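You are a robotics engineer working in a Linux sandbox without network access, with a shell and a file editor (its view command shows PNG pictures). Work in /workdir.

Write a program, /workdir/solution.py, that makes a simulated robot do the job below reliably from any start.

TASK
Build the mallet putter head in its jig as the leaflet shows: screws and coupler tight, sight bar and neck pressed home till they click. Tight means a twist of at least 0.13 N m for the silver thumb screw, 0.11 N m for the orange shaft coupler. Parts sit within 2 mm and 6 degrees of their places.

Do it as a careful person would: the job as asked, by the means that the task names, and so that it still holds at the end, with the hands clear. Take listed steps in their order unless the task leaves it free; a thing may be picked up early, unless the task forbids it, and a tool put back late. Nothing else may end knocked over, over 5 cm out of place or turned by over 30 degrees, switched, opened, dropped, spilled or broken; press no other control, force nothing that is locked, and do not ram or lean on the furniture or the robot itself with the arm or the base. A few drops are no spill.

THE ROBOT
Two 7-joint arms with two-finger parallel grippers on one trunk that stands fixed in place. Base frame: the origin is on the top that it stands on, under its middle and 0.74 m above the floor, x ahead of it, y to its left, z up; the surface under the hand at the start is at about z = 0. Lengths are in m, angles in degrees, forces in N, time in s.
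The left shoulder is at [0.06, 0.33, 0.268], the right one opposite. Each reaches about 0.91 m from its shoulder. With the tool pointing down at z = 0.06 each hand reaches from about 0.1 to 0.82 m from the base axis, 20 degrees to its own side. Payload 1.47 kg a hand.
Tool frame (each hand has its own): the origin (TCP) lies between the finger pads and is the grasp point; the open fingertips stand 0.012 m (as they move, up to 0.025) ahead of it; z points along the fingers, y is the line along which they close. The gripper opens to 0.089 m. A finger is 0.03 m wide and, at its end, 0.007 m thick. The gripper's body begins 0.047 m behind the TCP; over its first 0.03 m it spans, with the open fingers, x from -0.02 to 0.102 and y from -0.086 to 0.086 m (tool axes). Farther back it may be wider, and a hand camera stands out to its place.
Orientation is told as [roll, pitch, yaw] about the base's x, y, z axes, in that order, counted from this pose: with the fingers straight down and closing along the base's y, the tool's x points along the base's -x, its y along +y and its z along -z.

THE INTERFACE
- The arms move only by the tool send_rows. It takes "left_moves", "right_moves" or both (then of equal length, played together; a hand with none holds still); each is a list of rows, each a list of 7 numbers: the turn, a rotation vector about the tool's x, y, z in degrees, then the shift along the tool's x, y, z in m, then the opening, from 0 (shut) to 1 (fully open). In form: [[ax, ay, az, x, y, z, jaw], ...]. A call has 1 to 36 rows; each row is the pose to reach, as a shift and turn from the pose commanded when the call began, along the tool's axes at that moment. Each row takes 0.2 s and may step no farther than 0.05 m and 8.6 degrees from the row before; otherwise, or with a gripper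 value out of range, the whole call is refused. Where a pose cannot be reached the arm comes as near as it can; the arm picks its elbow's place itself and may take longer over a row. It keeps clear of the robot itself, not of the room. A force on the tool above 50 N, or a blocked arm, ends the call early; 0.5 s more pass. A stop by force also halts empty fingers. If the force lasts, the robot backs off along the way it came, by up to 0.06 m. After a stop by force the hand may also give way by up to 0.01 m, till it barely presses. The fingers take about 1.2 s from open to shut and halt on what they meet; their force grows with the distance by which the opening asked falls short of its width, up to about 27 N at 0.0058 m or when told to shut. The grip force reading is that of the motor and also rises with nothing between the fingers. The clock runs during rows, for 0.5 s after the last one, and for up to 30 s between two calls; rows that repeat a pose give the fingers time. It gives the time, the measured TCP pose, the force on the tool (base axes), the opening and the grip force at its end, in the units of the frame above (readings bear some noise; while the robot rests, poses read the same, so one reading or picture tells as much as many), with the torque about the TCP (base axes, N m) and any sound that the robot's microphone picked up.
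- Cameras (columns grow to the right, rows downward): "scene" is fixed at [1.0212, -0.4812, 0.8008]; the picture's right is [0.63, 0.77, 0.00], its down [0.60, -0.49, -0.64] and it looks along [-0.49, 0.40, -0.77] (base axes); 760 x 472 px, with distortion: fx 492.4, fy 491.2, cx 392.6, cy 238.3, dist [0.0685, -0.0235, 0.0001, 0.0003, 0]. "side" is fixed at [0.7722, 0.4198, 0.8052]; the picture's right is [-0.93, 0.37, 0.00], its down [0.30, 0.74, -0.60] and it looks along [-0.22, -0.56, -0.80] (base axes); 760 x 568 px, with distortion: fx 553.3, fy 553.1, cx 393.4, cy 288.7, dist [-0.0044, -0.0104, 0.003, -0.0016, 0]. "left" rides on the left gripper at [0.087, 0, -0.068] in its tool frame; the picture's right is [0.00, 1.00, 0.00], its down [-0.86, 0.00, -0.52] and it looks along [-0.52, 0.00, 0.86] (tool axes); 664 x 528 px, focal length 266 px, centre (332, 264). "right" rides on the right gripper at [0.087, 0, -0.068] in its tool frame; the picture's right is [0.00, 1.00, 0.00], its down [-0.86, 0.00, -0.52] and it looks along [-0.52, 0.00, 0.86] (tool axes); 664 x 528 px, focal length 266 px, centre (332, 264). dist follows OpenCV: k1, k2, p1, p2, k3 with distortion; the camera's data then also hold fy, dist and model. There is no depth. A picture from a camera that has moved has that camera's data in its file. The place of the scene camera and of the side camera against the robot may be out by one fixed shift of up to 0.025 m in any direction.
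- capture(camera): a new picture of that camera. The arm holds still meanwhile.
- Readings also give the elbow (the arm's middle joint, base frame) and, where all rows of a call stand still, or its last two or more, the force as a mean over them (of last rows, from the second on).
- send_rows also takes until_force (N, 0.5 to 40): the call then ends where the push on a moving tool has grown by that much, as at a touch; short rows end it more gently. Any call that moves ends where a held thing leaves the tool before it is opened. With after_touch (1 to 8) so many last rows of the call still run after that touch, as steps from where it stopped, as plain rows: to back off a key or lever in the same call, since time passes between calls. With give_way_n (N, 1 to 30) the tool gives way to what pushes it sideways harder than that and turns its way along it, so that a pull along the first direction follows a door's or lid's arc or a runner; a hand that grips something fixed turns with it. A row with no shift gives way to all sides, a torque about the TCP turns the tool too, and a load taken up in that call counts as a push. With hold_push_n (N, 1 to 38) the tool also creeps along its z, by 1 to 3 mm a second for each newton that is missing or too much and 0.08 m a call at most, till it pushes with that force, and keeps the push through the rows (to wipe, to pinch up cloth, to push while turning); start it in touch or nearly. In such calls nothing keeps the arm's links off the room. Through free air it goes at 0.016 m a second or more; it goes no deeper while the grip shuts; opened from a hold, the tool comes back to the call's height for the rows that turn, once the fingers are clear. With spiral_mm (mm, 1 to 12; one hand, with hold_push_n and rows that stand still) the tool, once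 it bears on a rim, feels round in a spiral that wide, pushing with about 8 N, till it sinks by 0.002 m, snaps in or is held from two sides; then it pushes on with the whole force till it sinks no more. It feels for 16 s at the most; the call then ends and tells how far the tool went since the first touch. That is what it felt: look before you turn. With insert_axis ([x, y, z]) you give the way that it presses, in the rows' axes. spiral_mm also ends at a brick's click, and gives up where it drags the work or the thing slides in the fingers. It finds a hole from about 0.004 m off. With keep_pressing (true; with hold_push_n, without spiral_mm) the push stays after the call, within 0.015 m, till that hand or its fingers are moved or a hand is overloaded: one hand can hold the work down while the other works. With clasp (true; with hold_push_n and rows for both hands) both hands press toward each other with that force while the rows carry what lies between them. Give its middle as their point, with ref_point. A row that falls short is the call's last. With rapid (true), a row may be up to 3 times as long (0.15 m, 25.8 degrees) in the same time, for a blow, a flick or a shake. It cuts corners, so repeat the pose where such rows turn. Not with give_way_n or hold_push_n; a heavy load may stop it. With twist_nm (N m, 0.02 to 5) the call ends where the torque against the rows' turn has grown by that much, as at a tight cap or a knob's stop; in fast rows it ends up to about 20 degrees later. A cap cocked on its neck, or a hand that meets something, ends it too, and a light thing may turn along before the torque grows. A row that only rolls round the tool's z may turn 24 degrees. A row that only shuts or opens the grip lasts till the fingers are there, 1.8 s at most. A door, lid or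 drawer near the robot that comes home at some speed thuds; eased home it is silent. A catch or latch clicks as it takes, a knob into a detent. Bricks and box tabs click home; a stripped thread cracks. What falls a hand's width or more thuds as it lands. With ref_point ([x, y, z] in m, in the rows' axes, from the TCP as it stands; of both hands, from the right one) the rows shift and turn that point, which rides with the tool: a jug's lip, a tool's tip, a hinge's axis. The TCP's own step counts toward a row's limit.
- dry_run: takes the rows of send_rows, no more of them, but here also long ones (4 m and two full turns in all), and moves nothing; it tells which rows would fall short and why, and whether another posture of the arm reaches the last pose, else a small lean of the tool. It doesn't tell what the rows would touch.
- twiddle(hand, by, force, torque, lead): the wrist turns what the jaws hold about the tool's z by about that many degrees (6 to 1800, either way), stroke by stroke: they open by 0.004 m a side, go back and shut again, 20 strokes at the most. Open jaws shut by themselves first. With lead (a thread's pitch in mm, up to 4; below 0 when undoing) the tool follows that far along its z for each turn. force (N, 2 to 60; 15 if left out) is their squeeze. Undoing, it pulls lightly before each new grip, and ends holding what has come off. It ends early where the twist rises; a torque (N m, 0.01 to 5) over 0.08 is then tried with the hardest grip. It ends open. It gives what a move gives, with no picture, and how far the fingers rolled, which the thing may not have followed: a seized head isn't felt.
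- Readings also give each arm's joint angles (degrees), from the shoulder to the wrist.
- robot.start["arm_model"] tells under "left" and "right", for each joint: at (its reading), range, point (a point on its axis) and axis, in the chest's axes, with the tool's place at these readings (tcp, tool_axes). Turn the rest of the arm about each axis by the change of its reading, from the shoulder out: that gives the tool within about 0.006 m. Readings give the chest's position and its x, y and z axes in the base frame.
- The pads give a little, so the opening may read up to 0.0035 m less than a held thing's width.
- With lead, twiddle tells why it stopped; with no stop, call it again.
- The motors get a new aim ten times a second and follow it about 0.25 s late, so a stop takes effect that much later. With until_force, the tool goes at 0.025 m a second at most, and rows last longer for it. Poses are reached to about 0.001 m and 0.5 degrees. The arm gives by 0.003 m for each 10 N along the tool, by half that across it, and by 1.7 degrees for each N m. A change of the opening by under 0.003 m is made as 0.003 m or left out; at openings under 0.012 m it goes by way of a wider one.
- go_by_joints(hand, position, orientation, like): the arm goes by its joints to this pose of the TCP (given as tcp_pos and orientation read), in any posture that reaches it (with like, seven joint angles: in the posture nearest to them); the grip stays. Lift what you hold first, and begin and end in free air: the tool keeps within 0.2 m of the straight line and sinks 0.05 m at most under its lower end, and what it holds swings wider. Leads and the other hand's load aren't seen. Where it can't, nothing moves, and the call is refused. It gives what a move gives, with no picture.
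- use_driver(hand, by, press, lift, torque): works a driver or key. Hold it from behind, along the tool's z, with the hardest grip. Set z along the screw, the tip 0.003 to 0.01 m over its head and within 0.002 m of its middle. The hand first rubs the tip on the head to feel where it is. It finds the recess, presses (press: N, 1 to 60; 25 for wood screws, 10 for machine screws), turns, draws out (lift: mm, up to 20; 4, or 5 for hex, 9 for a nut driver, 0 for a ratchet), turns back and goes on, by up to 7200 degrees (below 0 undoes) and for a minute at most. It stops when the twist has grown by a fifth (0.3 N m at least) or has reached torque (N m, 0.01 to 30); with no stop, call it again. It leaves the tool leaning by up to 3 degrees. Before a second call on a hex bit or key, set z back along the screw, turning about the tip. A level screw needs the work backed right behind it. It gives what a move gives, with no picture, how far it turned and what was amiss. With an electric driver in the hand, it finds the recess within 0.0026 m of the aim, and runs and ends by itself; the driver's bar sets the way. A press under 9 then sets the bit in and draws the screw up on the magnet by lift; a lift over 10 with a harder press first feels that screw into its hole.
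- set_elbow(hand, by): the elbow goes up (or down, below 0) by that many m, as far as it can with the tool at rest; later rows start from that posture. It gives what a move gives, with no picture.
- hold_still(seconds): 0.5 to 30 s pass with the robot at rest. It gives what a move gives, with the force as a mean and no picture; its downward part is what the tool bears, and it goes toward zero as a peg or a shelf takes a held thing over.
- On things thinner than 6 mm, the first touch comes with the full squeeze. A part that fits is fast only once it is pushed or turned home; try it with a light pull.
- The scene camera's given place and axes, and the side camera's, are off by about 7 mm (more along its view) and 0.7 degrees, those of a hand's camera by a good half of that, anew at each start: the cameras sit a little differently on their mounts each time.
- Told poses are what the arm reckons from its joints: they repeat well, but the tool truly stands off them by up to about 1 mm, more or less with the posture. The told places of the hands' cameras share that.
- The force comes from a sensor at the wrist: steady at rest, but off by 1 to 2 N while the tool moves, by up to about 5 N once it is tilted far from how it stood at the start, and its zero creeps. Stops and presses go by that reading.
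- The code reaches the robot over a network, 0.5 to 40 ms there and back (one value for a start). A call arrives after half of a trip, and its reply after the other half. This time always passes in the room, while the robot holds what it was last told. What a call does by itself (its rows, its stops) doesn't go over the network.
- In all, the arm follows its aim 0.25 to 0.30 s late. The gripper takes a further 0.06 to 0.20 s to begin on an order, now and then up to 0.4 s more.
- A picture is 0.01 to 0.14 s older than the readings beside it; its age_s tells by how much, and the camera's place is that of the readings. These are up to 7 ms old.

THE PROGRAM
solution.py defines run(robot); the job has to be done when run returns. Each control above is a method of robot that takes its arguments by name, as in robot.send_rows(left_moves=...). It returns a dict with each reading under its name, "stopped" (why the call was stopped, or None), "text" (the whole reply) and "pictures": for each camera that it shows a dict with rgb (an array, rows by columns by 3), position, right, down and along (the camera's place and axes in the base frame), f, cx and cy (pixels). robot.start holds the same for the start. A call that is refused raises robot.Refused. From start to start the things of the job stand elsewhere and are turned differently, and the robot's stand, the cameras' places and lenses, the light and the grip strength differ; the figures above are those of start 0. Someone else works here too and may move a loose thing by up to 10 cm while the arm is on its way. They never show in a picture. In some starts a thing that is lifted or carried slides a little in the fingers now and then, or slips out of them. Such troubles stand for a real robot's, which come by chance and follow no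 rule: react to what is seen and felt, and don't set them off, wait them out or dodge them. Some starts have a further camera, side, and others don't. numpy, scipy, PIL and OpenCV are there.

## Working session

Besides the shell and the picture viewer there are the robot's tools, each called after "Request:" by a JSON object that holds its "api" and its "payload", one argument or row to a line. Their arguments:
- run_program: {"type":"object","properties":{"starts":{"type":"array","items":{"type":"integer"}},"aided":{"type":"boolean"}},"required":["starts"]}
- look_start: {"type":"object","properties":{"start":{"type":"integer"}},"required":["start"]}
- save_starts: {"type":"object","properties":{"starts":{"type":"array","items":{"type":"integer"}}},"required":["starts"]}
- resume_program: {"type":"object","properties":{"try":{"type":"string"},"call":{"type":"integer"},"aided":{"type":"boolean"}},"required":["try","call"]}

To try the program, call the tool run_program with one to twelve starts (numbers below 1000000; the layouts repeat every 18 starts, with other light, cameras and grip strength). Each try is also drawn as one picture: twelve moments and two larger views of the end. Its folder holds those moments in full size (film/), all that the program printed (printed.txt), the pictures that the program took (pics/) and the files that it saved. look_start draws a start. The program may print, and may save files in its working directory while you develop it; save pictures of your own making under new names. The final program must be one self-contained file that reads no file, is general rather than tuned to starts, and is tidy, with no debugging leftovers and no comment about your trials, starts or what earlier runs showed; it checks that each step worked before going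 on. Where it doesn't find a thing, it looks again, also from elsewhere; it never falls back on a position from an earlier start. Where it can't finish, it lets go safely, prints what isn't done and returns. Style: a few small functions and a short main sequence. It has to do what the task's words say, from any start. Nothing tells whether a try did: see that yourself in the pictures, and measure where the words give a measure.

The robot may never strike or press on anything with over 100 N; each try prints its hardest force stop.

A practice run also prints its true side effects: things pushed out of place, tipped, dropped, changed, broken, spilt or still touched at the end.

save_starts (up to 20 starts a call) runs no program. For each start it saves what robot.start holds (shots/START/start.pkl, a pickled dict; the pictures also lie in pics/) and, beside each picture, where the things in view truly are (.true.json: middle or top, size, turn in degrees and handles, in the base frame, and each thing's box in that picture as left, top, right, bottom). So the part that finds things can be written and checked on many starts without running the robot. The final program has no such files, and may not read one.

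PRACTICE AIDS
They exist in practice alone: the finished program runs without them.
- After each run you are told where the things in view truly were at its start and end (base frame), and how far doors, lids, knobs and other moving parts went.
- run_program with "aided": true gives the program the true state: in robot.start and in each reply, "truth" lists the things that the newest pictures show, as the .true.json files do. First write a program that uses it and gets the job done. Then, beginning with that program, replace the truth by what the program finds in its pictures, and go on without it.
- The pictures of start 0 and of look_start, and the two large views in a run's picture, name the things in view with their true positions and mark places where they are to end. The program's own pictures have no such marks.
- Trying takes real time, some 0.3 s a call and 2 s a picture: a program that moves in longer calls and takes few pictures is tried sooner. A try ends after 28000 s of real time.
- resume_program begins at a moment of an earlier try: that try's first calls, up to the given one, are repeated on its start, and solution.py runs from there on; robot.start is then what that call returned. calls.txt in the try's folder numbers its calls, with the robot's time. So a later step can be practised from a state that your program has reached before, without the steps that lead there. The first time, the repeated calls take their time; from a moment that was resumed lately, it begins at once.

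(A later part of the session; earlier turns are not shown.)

```bash
cd /workdir; cat dev/harness.py dev/m_run.py dev/rv.py dev/tk.py dev/build.sh dev/par.sh dev/p1.py dev/c1.py
```

```text
# ---- dev harness
import pickle,time,os,traceback
np.set_printoptions(precision=1,suppress=True,linewidth=200)
class Spy:
    def __init__(s,robot,n=0): s.r,s.start,s.n,s.log,s.t=robot,robot.start,n,open('log.txt','w',buffering=1),0
    def __getattr__(s,name):
        def call(**k):
            r=getattr(s.r,name)(**k); s.n+=1; s.t=r.get('t',s.t); s.last=r
            if name!='capture':
                h=k.get('hand') or ('left' if 'left_moves' in k else 'right')
                opts={a:b for a,b in k.items() if not a.endswith('_moves') and a not in('hand','position','orientation','like')}
                extra=[l for l in r['text'].split('\n') if not l.startswith(('t:','left_','right_','chest','left joints','right joints'))]
                print(f"  {s.n} t={s.t} {name} {h[0]} {opts or ''} p={np.array(r[h+'_tcp_pos'])*1e3} o={np.array(r[h+'_orientation'])} F={np.array(r[h+'_contact_force'])} M={r[h+'_torque']} w={r[h+'_grip_width']*1e3:.1f}/{r[h+'_grasp_force']}",*extra,r['stopped'] and name=='twiddle' and 'STOPPED='+r['stopped'] or '',file=s.log)
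            return r
        return call
SPY=None; META={}
def note(*a): print(f'[{SPY.n}]',*a,file=SPY.log)
def show(T): return 'None' if T is None else f"{T[:3,3]} tilt {angle(T[:3,2],(0,0,1)):.1f} yaw {np.degrees(np.arctan2(T[1,0],T[0,0])):.1f}"
def hook(owner,name,after=None,before=None):
    f=owner[name] if isinstance(owner,dict) else getattr(owner,name)
    def g(*a,**k):
        if before: before(*a,**k)
        r=f(*a,**k)
        if after: after(r,*a,**k)
        return r
    owner.__setitem__(name,g) if isinstance(owner,dict) else setattr(owner,name,g)
def on_look(p,h):
    p.n=SPY.n; raw=SPY.last['pictures'][h.name]
    cv2.imwrite(f'p{SPY.n}.png',raw['rgb'][:,:,::-1])
    META[SPY.n]=dict(hand=h.name,tool=p.tool,mount=p.mount,grippers=p.grippers,white=p.white,f=raw['f'],cx=raw['cx'],cy=raw['cy'],state=state(JOB),truth=SPY.last.get('truth'))
    pickle.dump(META[SPY.n],open(f'p{SPY.n}.pkl','wb'))
def state(job):
    ix=lambda p:None if p is None else job.things.index(p)
    return dict(T=[t.T for t in job.things],done=[ix(p) for p in job.done],hands=[dict(mount=h.mount,white=h.white,opening=h.opening,part=ix(h.part),grip=h.grip and tuple(h.grip),aim=h.aim,**{k:getattr(h,k) for k in ('offset',) if hasattr(h,k)}) for h in job.hands])
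def checkpoint(job,tag):
    pickle.dump(state(job),open(f'ck{SPY.n}.pkl','wb')); note('CHECKPOINT',tag,f'real {time.time()-T0:.0f} cpu {time.process_time():.0f}')
def restore(job,f):
    s=pickle.load(open(f,'rb'))
    for t,T in zip(job.things,s['T']): t.T=T
    job.done=[job.things[k] for k in s['done']]
    for h,d in zip(job.hands,s['hands']):
        h.__dict__.update(d); h.part=None if d['part'] is None else job.things[d['part']]; h.grip=d['grip'] and Grip(*d['grip'])
def gdesc(g): return g and f"w{g.width:g}+{g.opening-g.width:g} tilt{angle(g.tool[:3,2],(0,0,-1)):.0f} at{g.tool[:3,3]} final={g.final}"
G=globals()
hook(Hand,'look',on_look)
hook(G,'find',lambda r,t,*a:note('find',t.name,f'{r[0]:.2f}',show(r[1])))
hook(G,'choose_grip',lambda r,h,p,t:note('grip',p.name,f'{r[0]:.1f}',gdesc(r[2]),'->',r[3] and gdesc(r[3][1])))
def on_refine(r,shape,T,*a,**k):
    import sys
    if sys._getframe(2).f_code.co_name not in('fit','<listcomp>','calibrate_by_fingers'): note('refine in',sys._getframe(2).f_code.co_name,f'share {share(r[1]):.2f} n={len(r[1])} moved',moved(r[0],shape.centre)-moved(T,shape.centre),turn_of(r[0]@inv(T)),show(r[0]))
hook(G,'refine',on_refine)
def on_locate(r,t,*a):
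    import sys
    if sys._getframe(2).f_code.co_name!='find': note('locate',t.name,f'{r[0]:.2f}',show(r[1]),'moved',r[1] is not None and t.T is not None and moved(r[1],t.shape.centre)-t.centre)
hook(G,'locate',on_locate)
hook(Job,'check',lambda r,j,h,p:note('check',p.name,f'{r[0]:.2f}',(inv(p.seat)@r[1])[:3,3],turn_of(inv(p.seat)@r[1])))
hook(Job,'line_up',lambda r,j,h:(note('tool',r[0][:3,3],'short',r[1]),checkpoint(j,'lined up '+h.part.name)))
hook(Job,'assemble',lambda r,j,p:checkpoint(j,'placed '+p.name))
hook(Job,'set_up',lambda r,j:checkpoint(j,'setup'))
hook(Job,'pick_up',lambda r,j,p:checkpoint(j,'picked '+p.name))
def begin(robot,resume=None):
    global SPY,JOB,T0
    T0=time.time(); SPY=Spy(robot,resume[1] if resume else 0); JOB=Job(SPY)
    if resume: restore(JOB,f'/workdir/runs/{resume[0]}/ck{resume[1]}.pkl')
    return JOB
def run(robot):
    job=begin(robot); job.set_up()
    for part in job.parts:
        try: job.assemble(part)
        except Failed as e:
            note('FAILED',e); print('FAILED',e)
            for h in job.hands:
                if h.part: job.let_go(h)
                h.move(shift(z=30)@h.aim)
            if part.name in ('crown','neck'): break
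    for h in job.hands: job.park(h)
# run viewer helpers
exec(open('/workdir/dev/tk.py').read())
import os
TH=make_things()
def rd(run): return glob.glob(f'/workdir/runs/{run:03d}_*')[0] if isinstance(run,int) else '/workdir/runs/'+run
def P(run,n):
    d=rd(run); m=pickle.load(open(f'{d}/p{n}.pkl','rb')); m['rgb']=cv2.imread(f'{d}/p{n}.png')[:,:,::-1].copy()
    p=Picture(m,m['tool'],m['mount'],m['grippers'],m['white']); p.raw=m['rgb']; p.state=m['state']; p.hand=m['hand']; p.n=n; p.truth=m.get('truth'); return p
def world(st):
    for t,T in zip(TH,st['T']): t.T=T
    return TH
def cropat(p,at,r=30,size=400,items=()):
    c=moved(inv(p.camera),np.array(at,float)); u=p.pixels(c); R=r*p.f/c[2]; s=size/(2*R)
    A=np.array([[s,0,size/2-s*u[0]],[0,s,size/2-s*u[1]]])
    im=cv2.warpAffine(p.raw[:,:,::-1],A,(size,size),flags=cv2.INTER_CUBIC)
    for it in items:
        idx,px,n=p.outline(it[0],inv(p.camera)@it[1],it[2] if len(it)>2 else ())
        for q in px@A[:,:2].T+A[:,2]: cv2.circle(im,tuple(np.int32(np.round(q*16))),14,(255,0,255),-1,cv2.LINE_AA,4)
    cv2.putText(im,str(p.n),(3,14),0,.5,(0,255,255),1)
    return im
def show(T): return 'None' if T is None else f"{T[:3,3]} tilt {angle(T[:3,2],(0,0,1)):.1f} yaw {np.degrees(np.arctan2(T[1,0],T[0,0])):.1f}"
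# dev toolkit: loads src/*.py into one namespace
import glob,pickle,sys
from scipy.spatial import cKDTree
for _f in sorted(glob.glob('/workdir/src/[a-y]_*.py')): exec(compile(open(_f).read(),_f,'exec'))
def rpyT(o,p): 
    T=np.eye(4); T[:3,:3]=Rotation.from_euler('xyz',o,degrees=True).as_matrix(); T=T@DOWN; T[:3,3]=np.array(p)*1e3; return T
M0=placed(spin(y=-31.15)@spin(z=90),(87,0,-68))
def camT(c):
    C=np.eye(4); U,_,Vt=np.linalg.svd(np.c_[c['right'],c['down'],c['along']]); C[:3,:3]=U@Vt; C[:3,3]=np.array(c['position'])*1e3; return C
def loadp(f,mode='tool'):
    r=pickle.load(open(f,'rb')); h=list(r['pictures'])[0]; c=r['pictures'][h]
    C=camT(c); tool=C@inv(M0); told=tool
    if 'state' in r:
        s=r['state']; told=rpyT(s[h+'_orientation'],s[h+'_tcp_pos'])
        if mode=='tool': tool=told
    g=[(tool,gripper_boxes(88.7))] if 'gripper_boxes' in globals() else []
    p=Picture(c,tool,M0.copy(),g); p.raw=c['rgb']; p.told=told; p.toldcam=C; p.state=r.get('state'); p.name=f; return p
def draw(p,items,scale=3,crop=None,pad=25):
    img=cv2.resize(p.raw[:,:,::-1],None,fx=scale,fy=scale,interpolation=cv2.INTER_CUBIC); allp=[]
    for it in items:
        shape,T=it[:2]
        idx,px,n=p.outline(shape,inv(p.camera)@T,it[2] if len(it)>2 else ()); allp.append(px)
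        for u in (px+.5)*scale-.5: cv2.circle(img,tuple(np.int32(np.round(u*16))),12,(255,0,255),-1,cv2.LINE_AA,4)
    if crop:
        c=(p.pixels(moved(inv(p.camera)@items[0][1],items[0][0].centre))*scale).astype(int); r=int(crop*scale)
        img=cv2.getRectSubPix(img,(2*r,2*r),(float(c[0]),float(c[1])))
    return img
def ortho(p,T,x0,x1,y0,y1,s):
    X,Y=np.meshgrid(np.arange(x0,x1,s),np.arange(y0,y1,s),indexing='ij'); P=moved(T,np.dstack([X,Y,X*0]))
    uv=p.pixels(moved(inv(p.camera),P)).astype(np.float32)
    im=cv2.remap(p.raw[:,:,::-1].copy(),uv[...,0],uv[...,1],cv2.INTER_CUBIC).astype(np.float32)
    im[~p.covers(P.reshape(-1,3)).reshape(X.shape)]=np.nan
    return im
def gridimg(im,x0,y0,s,g=5):
    im=np.ascontiguousarray(np.nan_to_num(im).clip(0,255).astype(np.uint8)); ov=im.copy()
    for x in np.arange(np.ceil(x0/g)*g,x0+im.shape[0]*s,g):
        r=int(round((x-x0)/s)); ov[min(r,im.shape[0]-1)]=(0,0,255); cv2.putText(im,f'{x:g}',(0,r),0,.4,(0,160,0),1)
    for y in np.arange(np.ceil(y0/g)*g,y0+im.shape[1]*s,g):
        c=int(round((y-y0)/s)); ov[:,min(c,im.shape[1]-1)]=(0,0,255); cv2.putText(im,f'{y:g}',(c,12),0,.4,(0,160,0),1)
    return cv2.addWeighted(im,.75,ov,.25,0)
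def mont(ims,cols,out='/workdir/v/a.png'):
    h=max(i.shape[0] for i in ims); w=max(i.shape[1] for i in ims)
    ims=[cv2.copyMakeBorder(i,0,h-i.shape[0],0,w-i.shape[1],0) for i in ims]
    while len(ims)%cols: ims.append(ims[0]*0)
    cv2.imwrite(out,np.vstack([np.hstack(ims[k:k+cols]) for k in range(0,len(ims),cols)]))
np.set_printoptions(precision=2,suppress=True,linewidth=160)
def fitdims(build,dims,views,spread=(3,3,3,2,2,2),reaches=(5,4,3,2,1.5,1.5,1.5),groups=None,dspread=1.5,others=None):
    """views: list of (picture, T). groups: pose index per view (shared correction). Returns dims, poses."""
    names=list(dims); d0=np.array([dims[n] for n in names],float); d=d0.copy()
    groups=list(range(len(views))) if groups is None else groups; G=max(groups)+1
    X=np.zeros((G,6)); spread=np.array(spread,float)
    for reach in reaches:
        S=build(**dict(zip(names,d))); key=lambda s:np.c_[s.points,5*s.along,3*s.face1,3*s.face2]
        D=[]
        for k in range(len(d)):
            S2=build(**dict(zip(names,d+np.eye(len(d))[k]*.1))); dist,j=cKDTree(key(S2)).query(key(S)); e=S2.points[j]-S.points
            e-=S.along*(e*S.along).sum(1,keepdims=True); e[norm(e,axis=1)>.25]=0; e[norm(e,axis=1)<.02]=0; D.append(e/.1)
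        Js,ms,ws=[],[],[]
        for n,((p,T),g) in enumerate(zip(views,groups)):
            f=lambda x:inv(p.camera)@T@pose(x[:3],x[3:]); A=f(X[g])
            idx,px,nn=p.outline(S,A,others[n] if others else ())
            if not len(idx): continue
            m,w=p.nearest_edges(px,nn,reach); J=np.zeros((len(idx),len(d)+6*G))
            for k in range(len(d)): J[:,k]=((p.pixels(moved(A,S.points[idx]+.01*D[k][idx]))-px)*nn).sum(1)*100
            for k in range(6): J[:,len(d)+6*g+k]=((p.pixels(moved(f(X[g]+np.eye(6)[k]*.01),S.points[idx]))-px)*nn).sum(1)*100
            Js.append(J); ms.append(m); ws.append(w)
        J,m,c=np.vstack(Js),np.concatenate(ms),np.concatenate(ws); sp=np.r_[np.full(len(d),dspread),np.tile(spread,G)]; x=np.r_[d-d0,X.ravel()]; st=0*x
        for sc in (1,.5,.3,.3):
            w=c/(1+((m-J@st)/(sc*reach))**2)**2/reach**2
            H=J.T*w@J+np.diag(sp**-2); st=np.linalg.solve(H,J.T*w@m-x/sp**2)
        d=d+st[:len(d)]; X=X+st[len(d):].reshape(G,6)
    sd=np.sqrt(np.diag(inv(H)))
    print('found',(c*np.exp(-((m-J@st)/.9)**2)).mean().round(3),' '.join(f'{n}={v:.2f}({s:.2f})' for n,v,s in zip(names,d,sd)))
    return dict(zip(names,d)),[T@pose(X[g,:3],X[g,3:]) for (p,T),g in zip(views,groups)],X
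#!/bin/bash
# usage: build.sh main.py
cd /workdir; cat src/[a-y]_*.py "$@" > solution.py
#!/bin/bash
# par.sh script "args1" "args2"
export OMP_NUM_THREADS=1 OPENBLAS_NUM_THREADS=1; cd /workdir
python3 $1 $2 > /tmp/a.txt 2>&1 & python3 $1 $3 > /tmp/b.txt 2>&1; wait; cat /tmp/a.txt /tmp/b.txt
exec(open('/workdir/dev/c1.py').read())
import time
class FakeRobot: start=pickle.load(open('shots/0/start.pkl','rb'))
H={'l':Hand(FakeRobot,'left'),'r':Hand(FakeRobot,'right')}
NM={'insert':'face insert','screw':'thumb screw','bar':'sight bar'}
TH=make_things()
def load_found(n):
    th=TH
    for t in th: t.T=None
    for name,h,T,s in pickle.load(open(f'dev/found{n}.pkl','rb')):
        for t in th:
            if t.name==NM.get(name,name) and t.T is None: t.T=T; t.h=h; break
    return th
def desc(part,g,T=None):
    c=[p for a,w,p in part.holds if w==g.width]; L=inv(g.tool); q=min((moved(L,np.array(p,float)) for p in c),key=lambda q:min(abs(abs(q[0])-a) for a in (0,5,9,11,12.5,14))+min(abs(fingertip(g.width)-q[2]-d) for d in (4.5,3,1.5)))
    s=f"w{g.width:g}+{g.opening-g.width:g} tilt{angle(g.tool[:3,2],(0,0,-1)):.0f} z{moved(g.tool,q)[2]:.0f} px{q[0]:.1f} d{fingertip(g.width)-q[2]:.1f}"
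    if T is not None: l,y=lean_and_yaw(T@g.tool); s+=f" lean{norm(l):.0f} yaw{y%360:.0f}"
    return s
if __name__=='__main__':
  for n in map(int,sys.argv[1:]):
    th=load_found(n); print('==',n,flush=True)
    for part in th[3:]:
        t0=time.time(); others=[t for t in th if t is not part and t.T is not None]
        c,T,g,g2=choose_grip(H[part.h],part,others)
        if c>3 or time.time()-t0>2: print(f"{part.name:12s} tilt {angle(part.T[:3,2],(0,0,1)):3.0f} cost {c:.1f} {time.time()-t0:.1f}s",desc(part,g,T) if g else None,'->',desc(part,g2[1]) if g2 else '',flush=True)
        part.T=None
exec(open('/workdir/dev/tk.py').read())
K=pickle.load(open('dev/mounts.pkl','rb'))
def L0(name):
    p=loadp(f'runs/003_start0/{name}.pkl'); h='l' if name[:3] in('scr','cou','bar','nec','fer') or name[0]=='l' else 'r'
    p.mount=K[h+'0']; return p
def cropat(p,at,r=30,size=400):
    c=moved(inv(p.camera),np.array(at,float)); u=p.pixels(c); R=r*p.f/c[2]; s=size/(2*R)
    A=np.array([[s,0,size/2-s*u[0]],[0,s,size/2-s*u[1]]])
    return cv2.warpAffine(p.raw[:,:,::-1],A,(size,size),flags=cv2.INTER_CUBIC)
import json
@functools.cache
def truth(n):
    seen={}
    for f in glob.glob(f'shots/{n%18}/pics/*true.json'):
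        for t in json.load(open(f))['things']: seen[(t['name'],tuple(t.get('centre',t.get('top'))))]=t
    out=list(seen.values())
    for f in glob.glob(f'runs/00[56]_start{n}/[lr]?.pkl'):
        for t in pickle.load(open(f,'rb')).get('truth') or []:
            if not any(u['name']==t['name'] and norm(ctr(u)-ctr(t))<8 for u in out): out.append(t)
    return out
def tr(n,word): return [t for t in truth(n) if word in t['name']]
def ctr(t): return np.array(t['centre'])*1e3
SW={int(d.split('start')[1]):d for d in glob.glob('runs/00[56]_*')}
def sweep(n,h,ks=('o',*range(9))):
    P=[loadp(f'{SW[n]}/{h}{k}.pkl') for k in ks]
    for p in P: p.mount=K[h+str(n)]
    return P
def L2(name):
    p=loadp(f'runs/004_start2/{name}.pkl'); p.mount=K[list(pickle.load(open(p.name,'rb'))['pictures'])[0][0]+'2']; return p
```

```bash
cd /workdir; for s in 0 2 3 5 12; do echo == $s; grep -h 'twiddle\|FAILED' runs/011_start$s/log.txt | cut -c1-330; done
```

```text
== 0
  277 t=365.0 twiddle r {'by': 360, 'force': 15, 'torque': 0.195, 'lead': 0.8} p=[517.3 -95.1  74.8] o=[ 0.3 -0.1 44.8] F=[0.1 0.4 0.2] M=[-0.07, 0.02, 0.0] w=28.1/0.0 fingers rolled: 360.0 strokes: 3 
  279 t=411.4 twiddle r {'by': 720, 'force': 15, 'torque': 0.195, 'lead': 0.8} p=[516.3 -94.7  69. ] o=[ 0.4 -0.2 44.4] F=[ 0.   0.6 -0.1] M=[-0.09, 0.01, 0.0] w=28.7/0.0 fingers rolled: 720.0 strokes: 5 
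  281 t=458.3 twiddle r {'by': 720, 'force': 15, 'torque': 0.195, 'lead': 0.8} p=[515.5 -95.1  68.6] o=[ 0.2 -0.1 44.8] F=[0.3 0.4 0.1] M=[-0.06, 0.05, -0.01] w=28.7/0.2 fingers rolled: 720.0 strokes: 5 
  283 t=492.7 twiddle r {'by': 720, 'force': 15, 'torque': 0.195, 'lead': 0.8} p=[515.8 -94.1  73.3] o=[  0.1  -0.3 111.8] F=[0.2 0.4 0.2] M=[-0.06, 0.03, 0.0] w=28.7/0.1 fingers rolled: 274.0 strokes: 4 stopped: it turns too hard, or the strokes slip, at about 0.19 N m STOPPED=it turns too hard, or the strokes slip, at about 0.
  327 t=578.3 twiddle r {'by': 360, 'force': 15, 'torque': 0.195, 'lead': 0.8} p=[516.9 -25.2  74.6] o=[ 0.2 -0.1 44.9] F=[0.1 0.5 0.1] M=[-0.07, 0.01, 0.0] w=28.4/0.0 fingers rolled: 360.0 strokes: 3 
  329 t=624.9 twiddle r {'by': 720, 'force': 15, 'torque': 0.195, 'lead': 0.8} p=[517.1 -24.8  68.5] o=[-0.4 -0.7 44.7] F=[0.1 0.5 0.1] M=[-0.08, 0.01, -0.01] w=28.7/0.0 fingers rolled: 720.0 strokes: 5 
  331 t=671.8 twiddle r {'by': 720, 'force': 15, 'torque': 0.195, 'lead': 0.8} p=[517.8 -25.3  67. ] o=[ 0.8 -0.3 44.4] F=[-0.1  0.6  0.3] M=[-0.1, -0.01, 0.02] w=28.7/0.1 fingers rolled: 720.0 strokes: 5 
  333 t=722.9 twiddle r {'by': 720, 'force': 15, 'torque': 0.195, 'lead': 0.8} p=[517.  -26.8  77.4] o=[ 0.6 -0.4 15.3] F=[0.2 0.5 0.2] M=[-0.09, 0.04, 0.0] w=28.7/0.0 fingers rolled: 340.0 strokes: 6 stopped: it turns too hard, or the strokes slip, at about 0.14 N m STOPPED=it turns too hard, or the strokes slip, at about 0.14 
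[333] FAILED the thumb screw did not get tight
[430] FAILED the fingers missed the coupler
== 2
  293 t=426.7 twiddle r {'by': 360, 'force': 15, 'torque': 0.195, 'lead': 0.8} p=[516.6  54.6  73.6] o=[-0.3 -0.1 44.7] F=[ 0.  -0.3  0.2] M=[0.04, 0.0, 0.0] w=28.3/0.1 fingers rolled: 360.0 strokes: 3 
  295 t=472.2 twiddle r {'by': 720, 'force': 15, 'torque': 0.195, 'lead': 0.8} p=[516.8  54.8  68.2] o=[-0.1 -0.6 44.7] F=[-0.1  0.   0.2] M=[-0.01, -0.01, 0.0] w=28.9/0.1 fingers rolled: 720.0 strokes: 5 
  297 t=518.9 twiddle r {'by': 720, 'force': 15, 'torque': 0.195, 'lead': 0.8} p=[517.6  54.   67.1] o=[ 0.1  0.1 44.9] F=[ 0.  -0.1  0.2] M=[0.0, 0.0, 0.0] w=28.9/0.0 fingers rolled: 720.0 strokes: 5 
  299 t=550.1 twiddle r {'by': 720, 'force': 15, 'torque': 0.195, 'lead': 0.8} p=[515.8  55.9  70.3] o=[ -0.3   0.  176.8] F=[0.4 0.  0.2] M=[-0.01, 0.06, 0.0] w=28.3/0.0 fingers rolled: 250.0 strokes: 4 stopped: the twist at the wrist rose to the torque asked for STOPPED=the twist at the wrist rose to the torque asked for
  301 t=590.9 twiddle r {'by': 720, 'force': 15, 'torque': 0.195, 'lead': 0.8} p=[517.8  55.4  75.1] o=[ -0.3   0.1 171.3] F=[-0.2 -0.3  0.5] M=[0.03, -0.03, 0.01] w=29.3/0.1 fingers rolled: 193.0 strokes: 4 stopped: the twist at the wrist rose to the torque asked for STOPPED=the twist at the wrist rose to the torque asked for
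  303 t=662.0 twiddle r {'by': 720, 'force': 15, 'torque': 0.195, 'lead': 0.8} p=[517.   54.8  79.7] o=[ -0.8   0.8 167.4] F=[ 0.1 -0.1  0.2] M=[0.0, 0.02, 0.01] w=28.9/0.1 fingers rolled: 245.0 strokes: 6 stopped: the twist at the wrist rose to the torque asked for STOPPED=the twist at the wrist rose to the torque asked for
  305 t=694.6 twiddle r {'by': 720, 'force': 15, 'torque': 0.195, 'lead': 0.8} p=[517.7  55.   77.3] o=[  -0.7    0.7 -115.1] F=[-0.4 -0.3  0.8] M=[-0.01, 0.0, 0.01] w=0.0/22.7 fingers rolled: 217.0 strokes: 3 stopped: the grip shut on nothing STOPPED=the grip shut on nothing
[306] FAILED the thumb screw did not get tight
  360 t=816.9 twiddle r {'by': 360, 'force': 15, 'torque': 0.195, 'lead': 0.8} p=[516.7 125.6  74.7] o=[  -0.2   -0.5 -135.5] F=[-0.2  0.   0.1] M=[-0.02, -0.02, 0.01] w=28.3/0.1 fingers rolled: 360.0 strokes: 4 
  362 t=867.2 twiddle r {'by': 720, 'force': 15, 'torque': 0.195, 'lead': 0.8} p=[516.9 125.4  67.2] o=[  -0.4    0.  -135.5] F=[ 0.  -0.1 -0.3] M=[0.0, 0.0, 0.01] w=28.3/0.1 fingers rolled: 720.0 strokes: 6 
  364 t=917.6 twiddle r {'by': 720, 'force': 15, 'torque': 0.195, 'lead': 0.8} p=[517.  125.1  67.2] o=[  -0.2    0.5 -135.2] F=[-0.3  0.2 -0.1] M=[-0.03, -0.04, 0.0] w=28.9/0.1 fingers rolled: 720.0 strokes: 6 
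  366 t=946.6 twiddle r {'by': 720, 'force': 15, 'torque': 0.195, 'lead': 0.8} p=[517.3 125.4  72.4] o=[ -0.2  -0.3 125.8] F=[-0.1 -0.1  0.1] M=[0.02, -0.01, 0.01] w=28.9/0.0 fingers rolled: 279.0 strokes: 4 stopped: the twist at the wrist rose to the torque asked for STOPPED=the twist at the wrist rose to the torque asked for
  368 t=982.2 twiddle r {'by': 720, 'force': 15, 'torque': 0.195, 'lead': 0.8} p=[518.1 126.8  80.3] o=[  -0.5    0.3 -160.3] F=[-0.1 -0.1 -0.2] M=[0.02, -0.02, 0.0] w=27.9/0.0 fingers rolled: 180.0 strokes: 4 stopped: the twist at the wrist rose to the torque asked for STOPPED=the twist at the wrist rose to the torque asked for
  370 t=1016.3 twiddle r {'by': 720, 'force': 15, 'torque': 0.195, 'lead': 0.8} p=[517.5 126.1  77.4] o=[ -0.1   0.  113. ] F=[-0.3 -0.2  0. ] M=[0.03, -0.05, 0.01] w=27.9/0.2 fingers rolled: 134.0 strokes: 4 stopped: it turns too hard, or the strokes slip, at about 0.15 N m STOPPED=it turns too hard, or the strokes slip, at abo
  508 t=1216.2 twiddle r {'by': 360, 'force': 15, 'torque': 0.165, 'lead': 0.8} p=[573.7 132.1 129. ] o=[-0.4 -0.3 44.1] F=[-0.4 -0.4 -0.2] M=[0.05, -0.07, 0.01] w=27.9/0.0 fingers rolled: 360.0 strokes: 3 
  510 t=1270.6 twiddle r {'by': 720, 'force': 15, 'torque': 0.165, 'lead': 0.8} p=[572.5 133.4 130.8] o=[   0.2    0.7 -136.2] F=[-0.5 -0.4 -0.3] M=[0.05, -0.07, 0.01] w=27.9/0.0 fingers rolled: 720.0 strokes: 6 
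  512 t=1320.7 twiddle r {'by': 720, 'force': 15, 'torque': 0.165, 'lead': 0.8} p=[573.1 131.5 131.5] o=[   0.5    1.3 -135.8] F=[-0.3  0.  -0.3] M=[-0.01, -0.04, 0.02] w=27.9/0.1 fingers rolled: 720.0 strokes: 6 
  514 t=1371.1 twiddle r {'by': 720, 'force': 15, 'torque': 0.165, 'lead': 0.8} p=[573.2 132.1 131.9] o=[   0.     0.4 -135.2] F=[-0.5 -0.2 -0.1] M=[0.01, -0.08, 0.01] w=27.9/0.0 fingers rolled: 720.0 strokes: 6 
  516 t=1422.0 twiddle r {'by': 720, 'force': 15, 'torque': 0.165, 'lead': 0.8} p=[573.8 133.4 132.4] o=[   0.6    0.6 -135.8] F=[-0.7 -0.3 -0.3] M=[0.04, -0.11, 0.01] w=27.9/0.0 fingers rolled: 720.0 strokes: 6 
  518 t=1472.3 twiddle r {'by': 720, 'force': 15, 'torque': 0.165, 'lead': 0.8} p=[573.7 132.4 132. ] o=[   0.4    1.  -136.3] F=[-0.4 -0.1 -0.2] M=[0.01, -0.07, 0.0] w=27.9/0.0 fingers rolled: 720.0 strokes: 6 
  520 t=1523.1 twiddle r {'by': 720, 'force': 15, 'torque': 0.165, 'lead': 0.8} p=[572.2 133.9 132.8] o=[   0.1    0.6 -135.4] F=[-0.4 -0.6 -0.1] M=[0.07, -0.06, 0.0] w=27.9/0.0 fingers rolled: 720.0 strokes: 6 
[521] FAILED the coupler did not get tight
== 3
  278 t=403.8 twiddle r {'by': 360, 'force': 15, 'torque': 0.195, 'lead': 0.8} p=[516.    4.7  73.4] o=[ 0.1  0.  44.9] F=[0.1 0.2 0.9] M=[-0.06, 0.01, -0.03] w=28.4/0.0 fingers rolled: 360.0 strokes: 3 
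  280 t=451.4 twiddle r {'by': 720, 'force': 15, 'torque': 0.195, 'lead': 0.8} p=[517.3   5.   68.5] o=[-0.2  0.  44.9] F=[ 0.  -0.1  0.8] M=[-0.01, 0.0, -0.03] w=28.4/0.0 fingers rolled: 720.0 strokes: 5 
  282 t=498.6 twiddle r {'by': 720, 'force': 15, 'torque': 0.195, 'lead': 0.8} p=[516.4   5.3  66.4] o=[-0.7 -0.1 44.9] F=[ 0.2 -0.1  1. ] M=[0.01, 0.04, -0.03] w=28.4/0.1 fingers rolled: 720.0 strokes: 5 
  284 t=530.1 twiddle r {'by': 720, 'force': 15, 'torque': 0.195, 'lead': 0.8} p=[515.7   6.2  70.1] o=[   0.3    0.2 -168.7] F=[-0.3  0.2  0.7] M=[-0.05, -0.04, -0.02] w=28.4/0.2 fingers rolled: 256.0 strokes: 4 stopped: the twist at the wrist rose to the torque asked for STOPPED=the twist at the wrist rose to the torque asked 
  286 t=572.2 twiddle r {'by': 720, 'force': 15, 'torque': 0.195, 'lead': 0.8} p=[515.    6.1  74.4] o=[ -0.2   0.1 167.3] F=[-0.2  0.5  0.7] M=[-0.11, -0.03, -0.03] w=28.4/0.1 fingers rolled: 202.0 strokes: 5 stopped: the twist at the wrist rose to the torque asked for STOPPED=the twist at the wrist rose to the torque asked for
  288 t=587.3 twiddle r {'by': 720, 'force': 15, 'torque': 0.195, 'lead': 0.8} p=[515.9   5.5  70. ] o=[  -0.3    0.3 -150.5] F=[-0.3  0.4  0.6] M=[-0.09, -0.03, -0.04] w=28.4/0.1 fingers rolled: 7.0 strokes: 2 stopped: the twist at the wrist rose to the torque asked for STOPPED=the twist at the wrist rose to the torque asked fo
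  290 t=601.0 twiddle r {'by': 720, 'force': 15, 'torque': 0.195, 'lead': 0.8} p=[515.8   5.3  69.9] o=[  -0.1    0.3 -153.6] F=[-0.3  0.5  0.3] M=[-0.1, -0.03, -0.03] w=28.4/0.0 fingers rolled: 10.0 strokes: 2 stopped: the twist at the wrist rose to the torque asked for STOPPED=the twist at the wrist rose to the torque asked fo
[291] FAILED the thumb screw did not get tight
  331 t=688.2 twiddle r {'by': 360, 'force': 15, 'torque': 0.195, 'lead': 0.8} p=[517.5  76.1  73.7] o=[-0.4 -0.1 44.8] F=[-0.3  0.7  0.5] M=[-0.12, -0.04, -0.04] w=28.4/0.1 fingers rolled: 360.0 strokes: 3 
  333 t=734.9 twiddle r {'by': 720, 'force': 15, 'torque': 0.195, 'lead': 0.8} p=[516.2  76.   69.6] o=[-0.5 -0.1 44.8] F=[-0.3  0.6  0.1] M=[-0.11, -0.01, -0.03] w=28.7/0.0 fingers rolled: 720.0 strokes: 5 
  335 t=781.8 twiddle r {'by': 720, 'force': 15, 'torque': 0.195, 'lead': 0.8} p=[516.9  74.9  67.8] o=[ 0.5 -0.4 45.1] F=[-0.4  1.1  0.7] M=[-0.19, -0.03, -0.01] w=28.7/0.1 fingers rolled: 720.0 strokes: 5 
  337 t=821.0 twiddle r {'by': 720, 'force': 15, 'torque': 0.195, 'lead': 0.8} p=[517.   75.9  71.3] o=[   0.3    0.4 -160. ] F=[-0.1  0.8  0.2] M=[-0.14, 0.0, -0.03] w=29.3/0.1 fingers rolled: 256.0 strokes: 5 stopped: the twist at the wrist rose to the torque asked for STOPPED=the twist at the wrist rose to the torque asked fo
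  339 t=835.6 twiddle r {'by': 720, 'force': 15, 'torque': 0.195, 'lead': 0.8} p=[517.5  75.9  70.4] o=[   0.3    0.  -153.7] F=[-0.3  0.8  0. ] M=[-0.14, -0.03, -0.03] w=28.4/0.0 fingers rolled: 1.0 strokes: 2 stopped: the twist at the wrist rose to the torque asked for STOPPED=the twist at the wrist rose to the torque asked fo
  341 t=849.1 twiddle r {'by': 720, 'force': 15, 'torque': 0.195, 'lead': 0.8} p=[517.6  76.4  70.3] o=[   0.4    0.  -144. ] F=[0.  0.9 0.4] M=[-0.16, 0.02, -0.03] w=28.4/0.0 fingers rolled: 1.0 strokes: 2 stopped: the twist at the wrist rose to the torque asked for STOPPED=the twist at the wrist rose to the torque asked for
  343 t=884.0 twiddle r {'by': 720, 'force': 15, 'torque': 0.195, 'lead': 0.8} p=[516.4  75.6  74.9] o=[  0.1   0.  177.3] F=[-0.1  0.9  0.2] M=[-0.15, 0.01, -0.03] w=28.1/0.0 fingers rolled: 195.0 strokes: 4 stopped: the twist at the wrist rose to the torque asked for STOPPED=the twist at the wrist rose to the torque asked for
[344] FAILED the thumb screw did not get tight
  481 t=1112.0 twiddle r {'by': 360, 'force': 15, 'torque': 0.165, 'lead': 0.8} p=[573.5  83.9 130.6] o=[-1.  -0.5 45.3] F=[0.4 0.9 0.1] M=[-0.15, 0.08, -0.03] w=28.1/0.1 fingers rolled: 360.0 strokes: 3 
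  483 t=1159.0 twiddle r {'by': 720, 'force': 15, 'torque': 0.165, 'lead': 0.8} p=[571.   85.2 129.3] o=[-1.2 -0.4 45.4] F=[0.2 1.  0.2] M=[-0.14, 0.06, -0.02] w=28.1/0.0 fingers rolled: 720.0 strokes: 5 
  485 t=1215.1 twiddle r {'by': 720, 'force': 15, 'torque': 0.165, 'lead': 0.8} p=[573.1  82.6 130.9] o=[   1.    1. -135.] F=[0.1 0.9 0.2] M=[-0.14, 0.05, -0.02] w=28.1/0.1 fingers rolled: 720.0 strokes: 6 
  487 t=1266.9 twiddle r {'by': 720, 'force': 15, 'torque': 0.165, 'lead': 0.8} p=[573.4  83.8 129.8] o=[   1.     0.3 -135.2] F=[0.5 1.2 0.2] M=[-0.17, 0.11, -0.02] w=27.5/0.1 fingers rolled: 720.0 strokes: 6 
  489 t=1318.6 twiddle r {'by': 720, 'force': 15, 'torque': 0.165, 'lead': 0.8} p=[572.7  83.  130.2] o=[   0.7    1.1 -134.9] F=[0.  0.7 0.2] M=[-0.11, 0.05, -0.02] w=28.1/0.0 fingers rolled: 720.0 strokes: 6 
  491 t=1370.7 twiddle r {'by': 720, 'force': 15, 'torque': 0.165, 'lead': 0.8} p=[572.3  83.9 130. ] o=[   1.1    0.3 -134.9] F=[0.2 0.6 0.5] M=[-0.08, 0.07, -0.02] w=27.5/0.0 fingers rolled: 720.0 strokes: 6 
  493 t=1422.4 twiddle r {'by': 720, 'force': 15, 'torque': 0.165, 'lead': 0.8} p=[572.9  83.1 130. ] o=[   0.6    0.9 -134.7] F=[0.2 1.  0. ] M=[-0.15, 0.06, -0.02] w=28.1/0.1 fingers rolled: 720.0 strokes: 6 
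[494] FAILED the coupler did not get tight
== 5
[96] FAILED the right hand did not get where it was to go
  283 t=404.1 twiddle r {'by': 360, 'force': 15, 'torque': 0.195, 'lead': 0.8} p=[465.6 105.3  73.1] o=[ 0.2  0.4 44.4] F=[ 0.4 -0.1  0.4] M=[0.02, 0.07, 0.01] w=28.8/0.1 fingers rolled: 360.0 strokes: 3 
  285 t=451.0 twiddle r {'by': 720, 'force': 15, 'torque': 0.195, 'lead': 0.8} p=[467.2 105.3  68.4] o=[ 0.3  0.  45. ] F=[0.3 0.5 0.5] M=[-0.07, 0.05, 0.01] w=28.8/0.2 fingers rolled: 720.0 strokes: 5 
  287 t=497.5 twiddle r {'by': 720, 'force': 15, 'torque': 0.195, 'lead': 0.8} p=[465.6 105.2  67.7] o=[-0.3 -0.4 44.5] F=[0.3 0.4 0.3] M=[-0.06, 0.04, 0.01] w=28.8/0.1 fingers rolled: 720.0 strokes: 5 
  289 t=529.8 twiddle r {'by': 720, 'force': 15, 'torque': 0.195, 'lead': 0.8} p=[466.3 105.4  70.5] o=[  -0.4    0.  -171.1] F=[0.3 0.6 0.4] M=[-0.09, 0.05, 0.01] w=28.5/0.1 fingers rolled: 276.0 strokes: 4 stopped: the twist at the wrist rose to the torque asked for STOPPED=the twist at the wrist rose to the torque asked for
  291 t=544.6 twiddle r {'by': 720, 'force': 15, 'torque': 0.195, 'lead': 0.8} p=[467.5 105.9  71.3] o=[  -0.4    0.3 -156.7] F=[0.3 0.8 0.3] M=[-0.11, 0.05, 0.0] w=28.5/0.0 fingers rolled: 7.0 strokes: 2 stopped: the twist at the wrist rose to the torque asked for STOPPED=the twist at the wrist rose to the torque asked for
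  293 t=558.7 twiddle r {'by': 720, 'force': 15, 'torque': 0.195, 'lead': 0.8} p=[467.3 105.9  71.2] o=[  -0.4    0.1 -157.2] F=[0.3 0.4 0.3] M=[-0.06, 0.05, 0.01] w=28.5/0.1 fingers rolled: 8.0 strokes: 2 stopped: the twist at the wrist rose to the torque asked for STOPPED=the twist at the wrist rose to the torque asked for
  295 t=595.5 twiddle r {'by': 720, 'force': 15, 'torque': 0.195, 'lead': 0.8} p=[466.5 105.1  75. ] o=[  0.    0.  179.3] F=[0.2 0.5 0.5] M=[-0.07, 0.04, 0.01] w=27.9/0.0 fingers rolled: 201.0 strokes: 4 stopped: the twist at the wrist rose to the torque asked for STOPPED=the twist at the wrist rose to the torque asked for
[296] FAILED the thumb screw did not get tight
  350 t=709.7 twiddle r {'by': 360, 'force': 15, 'torque': 0.195, 'lead': 0.8} p=[466.4 175.8  74.9] o=[   0.3   -0.3 -135. ] F=[-0.1  1.   0.6] M=[-0.14, -0.01, 0.01] w=28.5/0.1 fingers rolled: 360.0 strokes: 4 
  352 t=760.8 twiddle r {'by': 720, 'force': 15, 'torque': 0.195, 'lead': 0.8} p=[466.8 175.3  68.7] o=[  -0.6   -0.3 -135.5] F=[0.1 0.8 0.6] M=[-0.11, 0.01, 0.0] w=28.8/0.0 fingers rolled: 720.0 strokes: 6 
  354 t=811.9 twiddle r {'by': 720, 'force': 15, 'torque': 0.195, 'lead': 0.8} p=[466.8 175.   68.4] o=[   0.    -1.  -135.7] F=[0.1 0.4 0.6] M=[-0.06, 0.02, 0.01] w=28.8/0.2 fingers rolled: 720.0 strokes: 6 
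  356 t=847.9 twiddle r {'by': 720, 'force': 15, 'torque': 0.195, 'lead': 0.8} p=[466.7 175.1  71.7] o=[   0.     0.  -166.7] F=[0.1 0.9 0.8] M=[-0.13, 0.02, 0.01] w=27.9/0.0 fingers rolled: 237.0 strokes: 5 stopped: the twist at the wrist rose to the torque asked for STOPPED=the twist at the wrist rose to the torque asked for
  358 t=862.4 twiddle r {'by': 720, 'force': 15, 'torque': 0.195, 'lead': 0.8} p=[467.1 175.5  71.8] o=[  -0.1    0.2 -158. ] F=[0.  1.  0.7] M=[-0.13, 0.01, 0.01] w=27.9/0.0 fingers rolled: 8.0 strokes: 2 stopped: the twist at the wrist rose to the torque asked for STOPPED=the twist at the wrist rose to the torque asked for
  360 t=878.4 twiddle r {'by': 720, 'force': 15, 'torque': 0.195, 'lead': 0.8} p=[466.8 175.6  72.4] o=[   0.1    0.1 -176.6] F=[0.1 0.8 0.7] M=[-0.11, 0.02, 0.0] w=27.9/0.0 fingers rolled: 35.0 strokes: 2 stopped: the twist at the wrist rose to the torque asked for STOPPED=the twist at the wrist rose to the torque asked for
  362 t=909.8 twiddle r {'by': 720, 'force': 15, 'torque': 0.195, 'lead': 0.8} p=[467.5 175.4  77.4] o=[  -0.6    0.1 -142.1] F=[0.2 0.5 0.8] M=[-0.07, 0.03, 0.01] w=0.0/22.5 fingers rolled: 162.0 strokes: 3 stopped: the grip shut on nothing STOPPED=the grip shut on nothing
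[363] FAILED the thumb screw did not get tight
[505] FAILED the right hand did not get where it was to go
== 12
[206] FAILED the right hand did not get where it was to go
[258] FAILED the crown did not go in
```

```bash
cd /workdir; ls runs/011_start2 | grep -v '^p[0-9]\|^ck' ; awk '/CHECKPOINT placed ferrule/{f=1} f' runs/011_start2/log.txt | cut -c1-260 | tail -60
```

```text
calls.txt
film
film.png
log.txt
pics
printed.txt
solution.py
[469] CHECKPOINT picked coupler real 2221 cpu 105
  470 t=1138.5 send_rows l  p=[434.1 462.   38.5] o=[  -0.2    0.3 -109.4] F=[-0.7 -0.5  0. ] M=[0.05, -0.09, -0.02] w=17.5/28.0 
  471 t=1139.7 send_rows l {'until_force': 2} p=[434.4 462.   30.7] o=[  -0.2    0.3 -109.4] F=[-0.6 -0.3  0.5] M=[0.01, -0.12, -0.02] w=17.5/28.2 stopped in row 2 (left hand): the force on the tool changed by as much as was asked; the commanded pose now lies 
  472 t=1140.8 send_rows l  p=[434.4 462.   30.7] o=[  -0.2    0.3 -109.4] F=[-1.  -0.3  0.1] M=[0.03, -0.13, -0.02] w=26.8/0.2 
  473 t=1142.2 send_rows l  p=[434.1 461.7  65.7] o=[  -0.2    0.3 -109.4] F=[-1.2 -0.7 -0.1] M=[0.09, -0.16, -0.02] w=26.8/0.0 
[473] grip coupler 6.5 w14.2+8 tilt90 at[-20.8   0.   -2. ] final=False -> w19+8 tilt0 at[ 0.   0.  42.8] final=True
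  474 t=1147.7 send_rows l  p=[416.1 547.2  64.8] o=[ 0.1  0.1 70.7] F=[-0.6 -0.5  0. ] M=[0.07, -0.07, -0.01] w=26.8/0.0 
  476 t=1149.1 send_rows l  p=[501.4 517.   64.3] o=[ 0.1  0.1 70.8] F=[-0.8 -0.4  0. ] M=[0.05, -0.1, -0.01] w=26.8/0.1 
  478 t=1150.3 send_rows l  p=[435.3 466.2  64.5] o=[ 0.   0.1 70.7] F=[-1.  -0.4  0. ] M=[0.05, -0.12, -0.01] w=26.8/0.1 
[479] locate coupler 0.71 [430.3 450.    9.3] tilt 90.0 yaw 157.0 moved [-0.  -0.2 -0.5]
[479] grip coupler 6.4 w14.2+8 tilt90 at[-20.8   0.   -2. ] final=False -> w19+8 tilt0 at[ 0.   0.  42.8] final=True
  480 t=1152.6 send_rows l  p=[430.2 448.4  55.7] o=[ 0.7  0.1 70.7] F=[-1.   0.   0.1] M=[-0.01, -0.12, -0.02] w=22.7/0.1 
  481 t=1154.3 send_rows l {'until_force': 5} p=[430.1 448.   29.8] o=[ 0.8  0.1 70.7] F=[-0.8 -0.3  0. ] M=[0.03, -0.09, -0.02] w=22.7/0.1 
  482 t=1155.9 send_rows l  p=[430.1 448.1  29.9] o=[ 0.7  0.1 71.2] F=[-0.5 -0.2  0.2] M=[0.02, -0.08, -0.02] w=14.0/28.0 
  483 t=1157.2 send_rows l  p=[429.7 448.3  50.1] o=[ 0.7  0.1 71.2] F=[-0.9 -0.4 -0.1] M=[0.05, -0.12, -0.02] w=14.0/28.4 
[483] CHECKPOINT picked coupler real 2254 cpu 106
  484 t=1164.9 send_rows l  p=[529.2  89.6 184.1] o=[  21.1  -43.2 -104.8] F=[-0.1  2.   0.2] M=[-0.16, 0.02, -0.08] w=14.0/28.2 
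  485 t=1171.6 send_rows r  p=[507.5 -19.3 262.5] o=[ 21.   42.9 -75.3] F=[-0.6 -0.5 -0.3] M=[0.09, -0.07, -0.04] w=88.4/0.1 
  486 t=1172.7 send_rows r  p=[549.2  19.5 261.5] o=[ 20.9  42.9 -75.3] F=[-0.3 -0.7 -0.3] M=[0.1, -0.05, 0.0] w=88.4/0.0 
  488 t=1173.9 send_rows r  p=[471.6  18.3 241.6] o=[ 21.   42.9 -75.3] F=[-0.3 -0.7 -0.4] M=[0.09, -0.03, 0.02] w=88.4/0.1 
  490 t=1175.1 send_rows r  p=[519.   22.2 221.1] o=[ 20.9  42.9 -75.3] F=[-0.6 -0.5 -0.3] M=[0.07, -0.07, -0.03] w=88.4/0.1 
[491] refine in hand_over share 0.52 n=447 moved [ 0.2  0.2 -0.9] [0.6 0.4 0.7] [532.7  74.1 170.6] tilt 47.3 yaw -75.0
  492 t=1176.7 send_rows r  p=[521.3  29.3 213.5] o=[ 20.7  43.3 -75.1] F=[-0.6 -0.7 -0.2] M=[0.08, -0.07, -0.03] w=26.8/0.1 
  493 t=1178.2 send_rows r {'until_force': 5} p=[524.8  43.3 199.5] o=[ 20.7  43.3 -75.1] F=[-0.6 -0.8 -0.4] M=[0.12, -0.07, -0.02] w=26.8/0.0 
  494 t=1179.6 send_rows r  p=[524.9  43.2 199.5] o=[ 20.7  43.3 -75.2] F=[ 0.1 -0.7 -0.3] M=[0.11, -0.08, -0.04] w=17.5/27.1 
  495 t=1180.7 send_rows l  p=[529.1  89.8 184.1] o=[  20.8  -43.  -104.7] F=[0.  1.9 0.7] M=[-0.12, 0.04, -0.08] w=22.0/0.2 
  496 t=1182.0 send_rows l  p=[522.5 118.1 211.2] o=[  20.8  -42.9 -104.6] F=[-0.2  1.6  0.2] M=[-0.15, -0.01, -0.05] w=22.0/0.1 
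  497 t=1183.2 send_rows l  p=[513.  153.5 245.7] o=[  20.8  -42.9 -104.6] F=[-0.1  1.8  0.5] M=[-0.14, 0.01, -0.06] w=22.0/0.2 
  498 t=1185.3 send_rows l  p=[499.8 460.1 230.8] o=[  0.    0.2 -90.1] F=[-1.2 -0.5  0.1] M=[0.06, -0.16, -0.02] w=22.0/0.0 
  499 t=1188.7 send_rows r  p=[558.6  61.5 149.3] o=[   0.1    0.5 -135.6] F=[-0.6 -0.3  0.1] M=[0.04, -0.09, 0.01] w=17.5/27.9 
  501 t=1190.7 send_rows r  p=[502.6 119.2 148.3] o=[   0.3    0.6 -135.4] F=[-0.3 -0.2  0. ] M=[0.03, -0.05, 0.01] w=17.5/27.8 
  503 t=1192.3 send_rows r  p=[572.8 132.5 153.9] o=[   0.3    0.6 -135.4] F=[-0.2 -0.4 -0.2] M=[0.04, -0.04, 0.01] w=17.5/27.8 
[504] refine in line_up share 0.43 n=624 moved [0.6 0.  0.2] [0.  0.  0.1] [562.9 133.2  19.7] tilt 0.7 yaw -0.4
[504] refine in held share 0.62 n=351 moved [-0.8 -0.  -0. ] [-0.2  1.5 -0. ] [-0.1  0.  43. ] tilt 178.5 yaw 180.0
  505 t=1193.8 send_rows r  p=[573.5 132.8 146.4] o=[   0.3    0.6 -135.4] F=[-0.5 -0.3 -0.2] M=[0.04, -0.07, 0.01] w=17.5/27.7 
[505] tool [573.5 132.7 131.4] short 0
[505] CHECKPOINT lined up coupler real 2334 cpu 107
  506 t=1195.1 send_rows r {'until_force': 4} p=[573.  133.1 131.3] o=[   0.3    0.6 -135.4] F=[-0.5 -0.3  0. ] M=[0.04, -0.07, 0.0] w=17.5/27.7 
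  507 t=1197.3 send_rows r {'hold_push_n': 3} p=[573.3 133.5 128.9] o=[   0.3    0.6 -135.4] F=[-0.9 -0.8  2.7] M=[0.01, -0.01, 0.01] w=17.5/28.0 
  508 t=1216.2 twiddle r {'by': 360, 'force': 15, 'torque': 0.165, 'lead': 0.8} p=[573.7 132.1 129. ] o=[-0.4 -0.3 44.1] F=[-0.4 -0.4 -0.2] M=[0.05, -0.07, 0.01] w=27.9/0.0 fingers rolled: 360.0 strokes: 3 
  509 t=1221.5 send_rows r  p=[573.9 133.  131.5] o=[   0.3    0.8 -135.3] F=[-0.4 -0.3 -0.2] M=[0.03, -0.05, 0.01] w=27.9/0.1 
  510 t=1270.6 twiddle r {'by': 720, 'force': 15, 'torque': 0.165, 'lead': 0.8} p=[572.5 133.4 130.8] o=[   0.2    0.7 -136.2] F=[-0.5 -0.4 -0.3] M=[0.05, -0.07, 0.01] w=27.9/0.0 fingers rolled: 720.0 strokes: 6 
  511 t=1271.6 send_rows r  p=[573.7 132.7 131. ] o=[   0.2    0.7 -135.4] F=[-0.4 -0.2 -0.1] M=[0.01, -0.06, 0.02] w=27.9/0.0 
  512 t=1320.7 twiddle r {'by': 720, 'force': 15, 'torque': 0.165, 'lead': 0.8} p=[573.1 131.5 131.5] o=[   0.5    1.3 -135.8] F=[-0.3  0.  -0.3] M=[-0.01, -0.04, 0.02] w=27.9/0.1 fingers rolled: 720.0 strokes: 6 
  513 t=1321.6 send_rows r  p=[573.3 133.1 131.8] o=[   0.2    0.3 -135.3] F=[-0.7 -0.5 -0.2] M=[0.06, -0.1, 0.01] w=27.9/0.1 
  514 t=1371.1 twiddle r {'by': 720, 'force': 15, 'torque': 0.165, 'lead': 0.8} p=[573.2 132.1 131.9] o=[   0.     0.4 -135.2] F=[-0.5 -0.2 -0.1] M=[0.01, -0.08, 0.01] w=27.9/0.0 fingers rolled: 720.0 strokes: 6 
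  515 t=1372.0 send_rows r  p=[574.3 132.9 132.2] o=[   0.5    0.3 -135.7] F=[-0.7 -0.4 -0.2] M=[0.04, -0.1, 0.01] w=27.9/0.1 
  516 t=1422.0 twiddle r {'by': 720, 'force': 15, 'torque': 0.165, 'lead': 0.8} p=[573.8 133.4 132.4] o=[   0.6    0.6 -135.8] F=[-0.7 -0.3 -0.3] M=[0.04, -0.11, 0.01] w=27.9/0.0 fingers rolled: 720.0 strokes: 6 
  517 t=1423.0 send_rows r  p=[573.8 133.4 131.5] o=[   0.6    0.6 -135.8] F=[-0.9 -0.2  0. ] M=[0.03, -0.13, 0.02] w=27.9/0.0 
  518 t=1472.3 twiddle r {'by': 720, 'force': 15, 'torque': 0.165, 'lead': 0.8} p=[573.7 132.4 132. ] o=[   0.4    1.  -136.3] F=[-0.4 -0.1 -0.2] M=[0.01, -0.07, 0.0] w=27.9/0.0 fingers rolled: 720.0 strokes: 6 
  519 t=1473.2 send_rows r  p=[573.2 132.2 132.4] o=[   0.3    0.5 -135.2] F=[-0.8 -0.3  0. ] M=[0.04, -0.12, 0.0] w=27.9/0.1 
  520 t=1523.1 twiddle r {'by': 720, 'force': 15, 'torque': 0.165, 'lead': 0.8} p=[572.2 133.9 132.8] o=[   0.1    0.6 -135.4] F=[-0.4 -0.6 -0.1] M=[0.07, -0.06, 0.0] w=27.9/0.0 fingers rolled: 720.0 strokes: 6 
  521 t=1524.0 send_rows r  p=[574.2 132.7 131.4] o=[   0.1    0.5 -135.4] F=[-0.4 -0.2 -0.1] M=[0.01, -0.07, 0.0] w=27.9/0.1 
[521] FAILED the coupler did not get tight
  522 t=1525.0 send_rows l  p=[499.8 459.9 260.7] o=[  0.1   0.2 -90.2] F=[-0.5 -0.1 -0.6] M=[0.01, -0.06, -0.02] w=22.0/0.0 
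  523 t=1525.9 send_rows r  p=[574.1 132.7 131.4] o=[   0.1    0.6 -135.4] F=[-0.7 -0.3  0.1] M=[0.04, -0.1, 0.0] w=27.9/0.1 
  524 t=1527.2 send_rows r  p=[573.  132.  166.3] o=[   0.1    0.6 -135.4] F=[-0.4  0.  -0.2] M=[-0.01, -0.06, 0.0] w=27.9/0.1 
  525 t=1528.2 send_rows r  p=[573.7 132.4 197.7] o=[   0.2    0.7 -135.4] F=[-0.2 -0.5  0.7] M=[0.07, -0.04, 0.01] w=27.9/0.0 
  526 t=1529.1 send_rows l  p=[500.  459.8 230.3] o=[  0.    0.2 -90.2] F=[-0.4 -0.5 -0.1] M=[0.06, -0.05, -0.02] w=22.0/0.1 
  527 t=1533.3 send_rows r  p=[ 499.4 -279.9  229.4] o=[ 0.1  0.3 90. ] F=[-0.4 -0.2 -0.2] M=[0.01, -0.06, 0.01] w=27.9/0.1 
```

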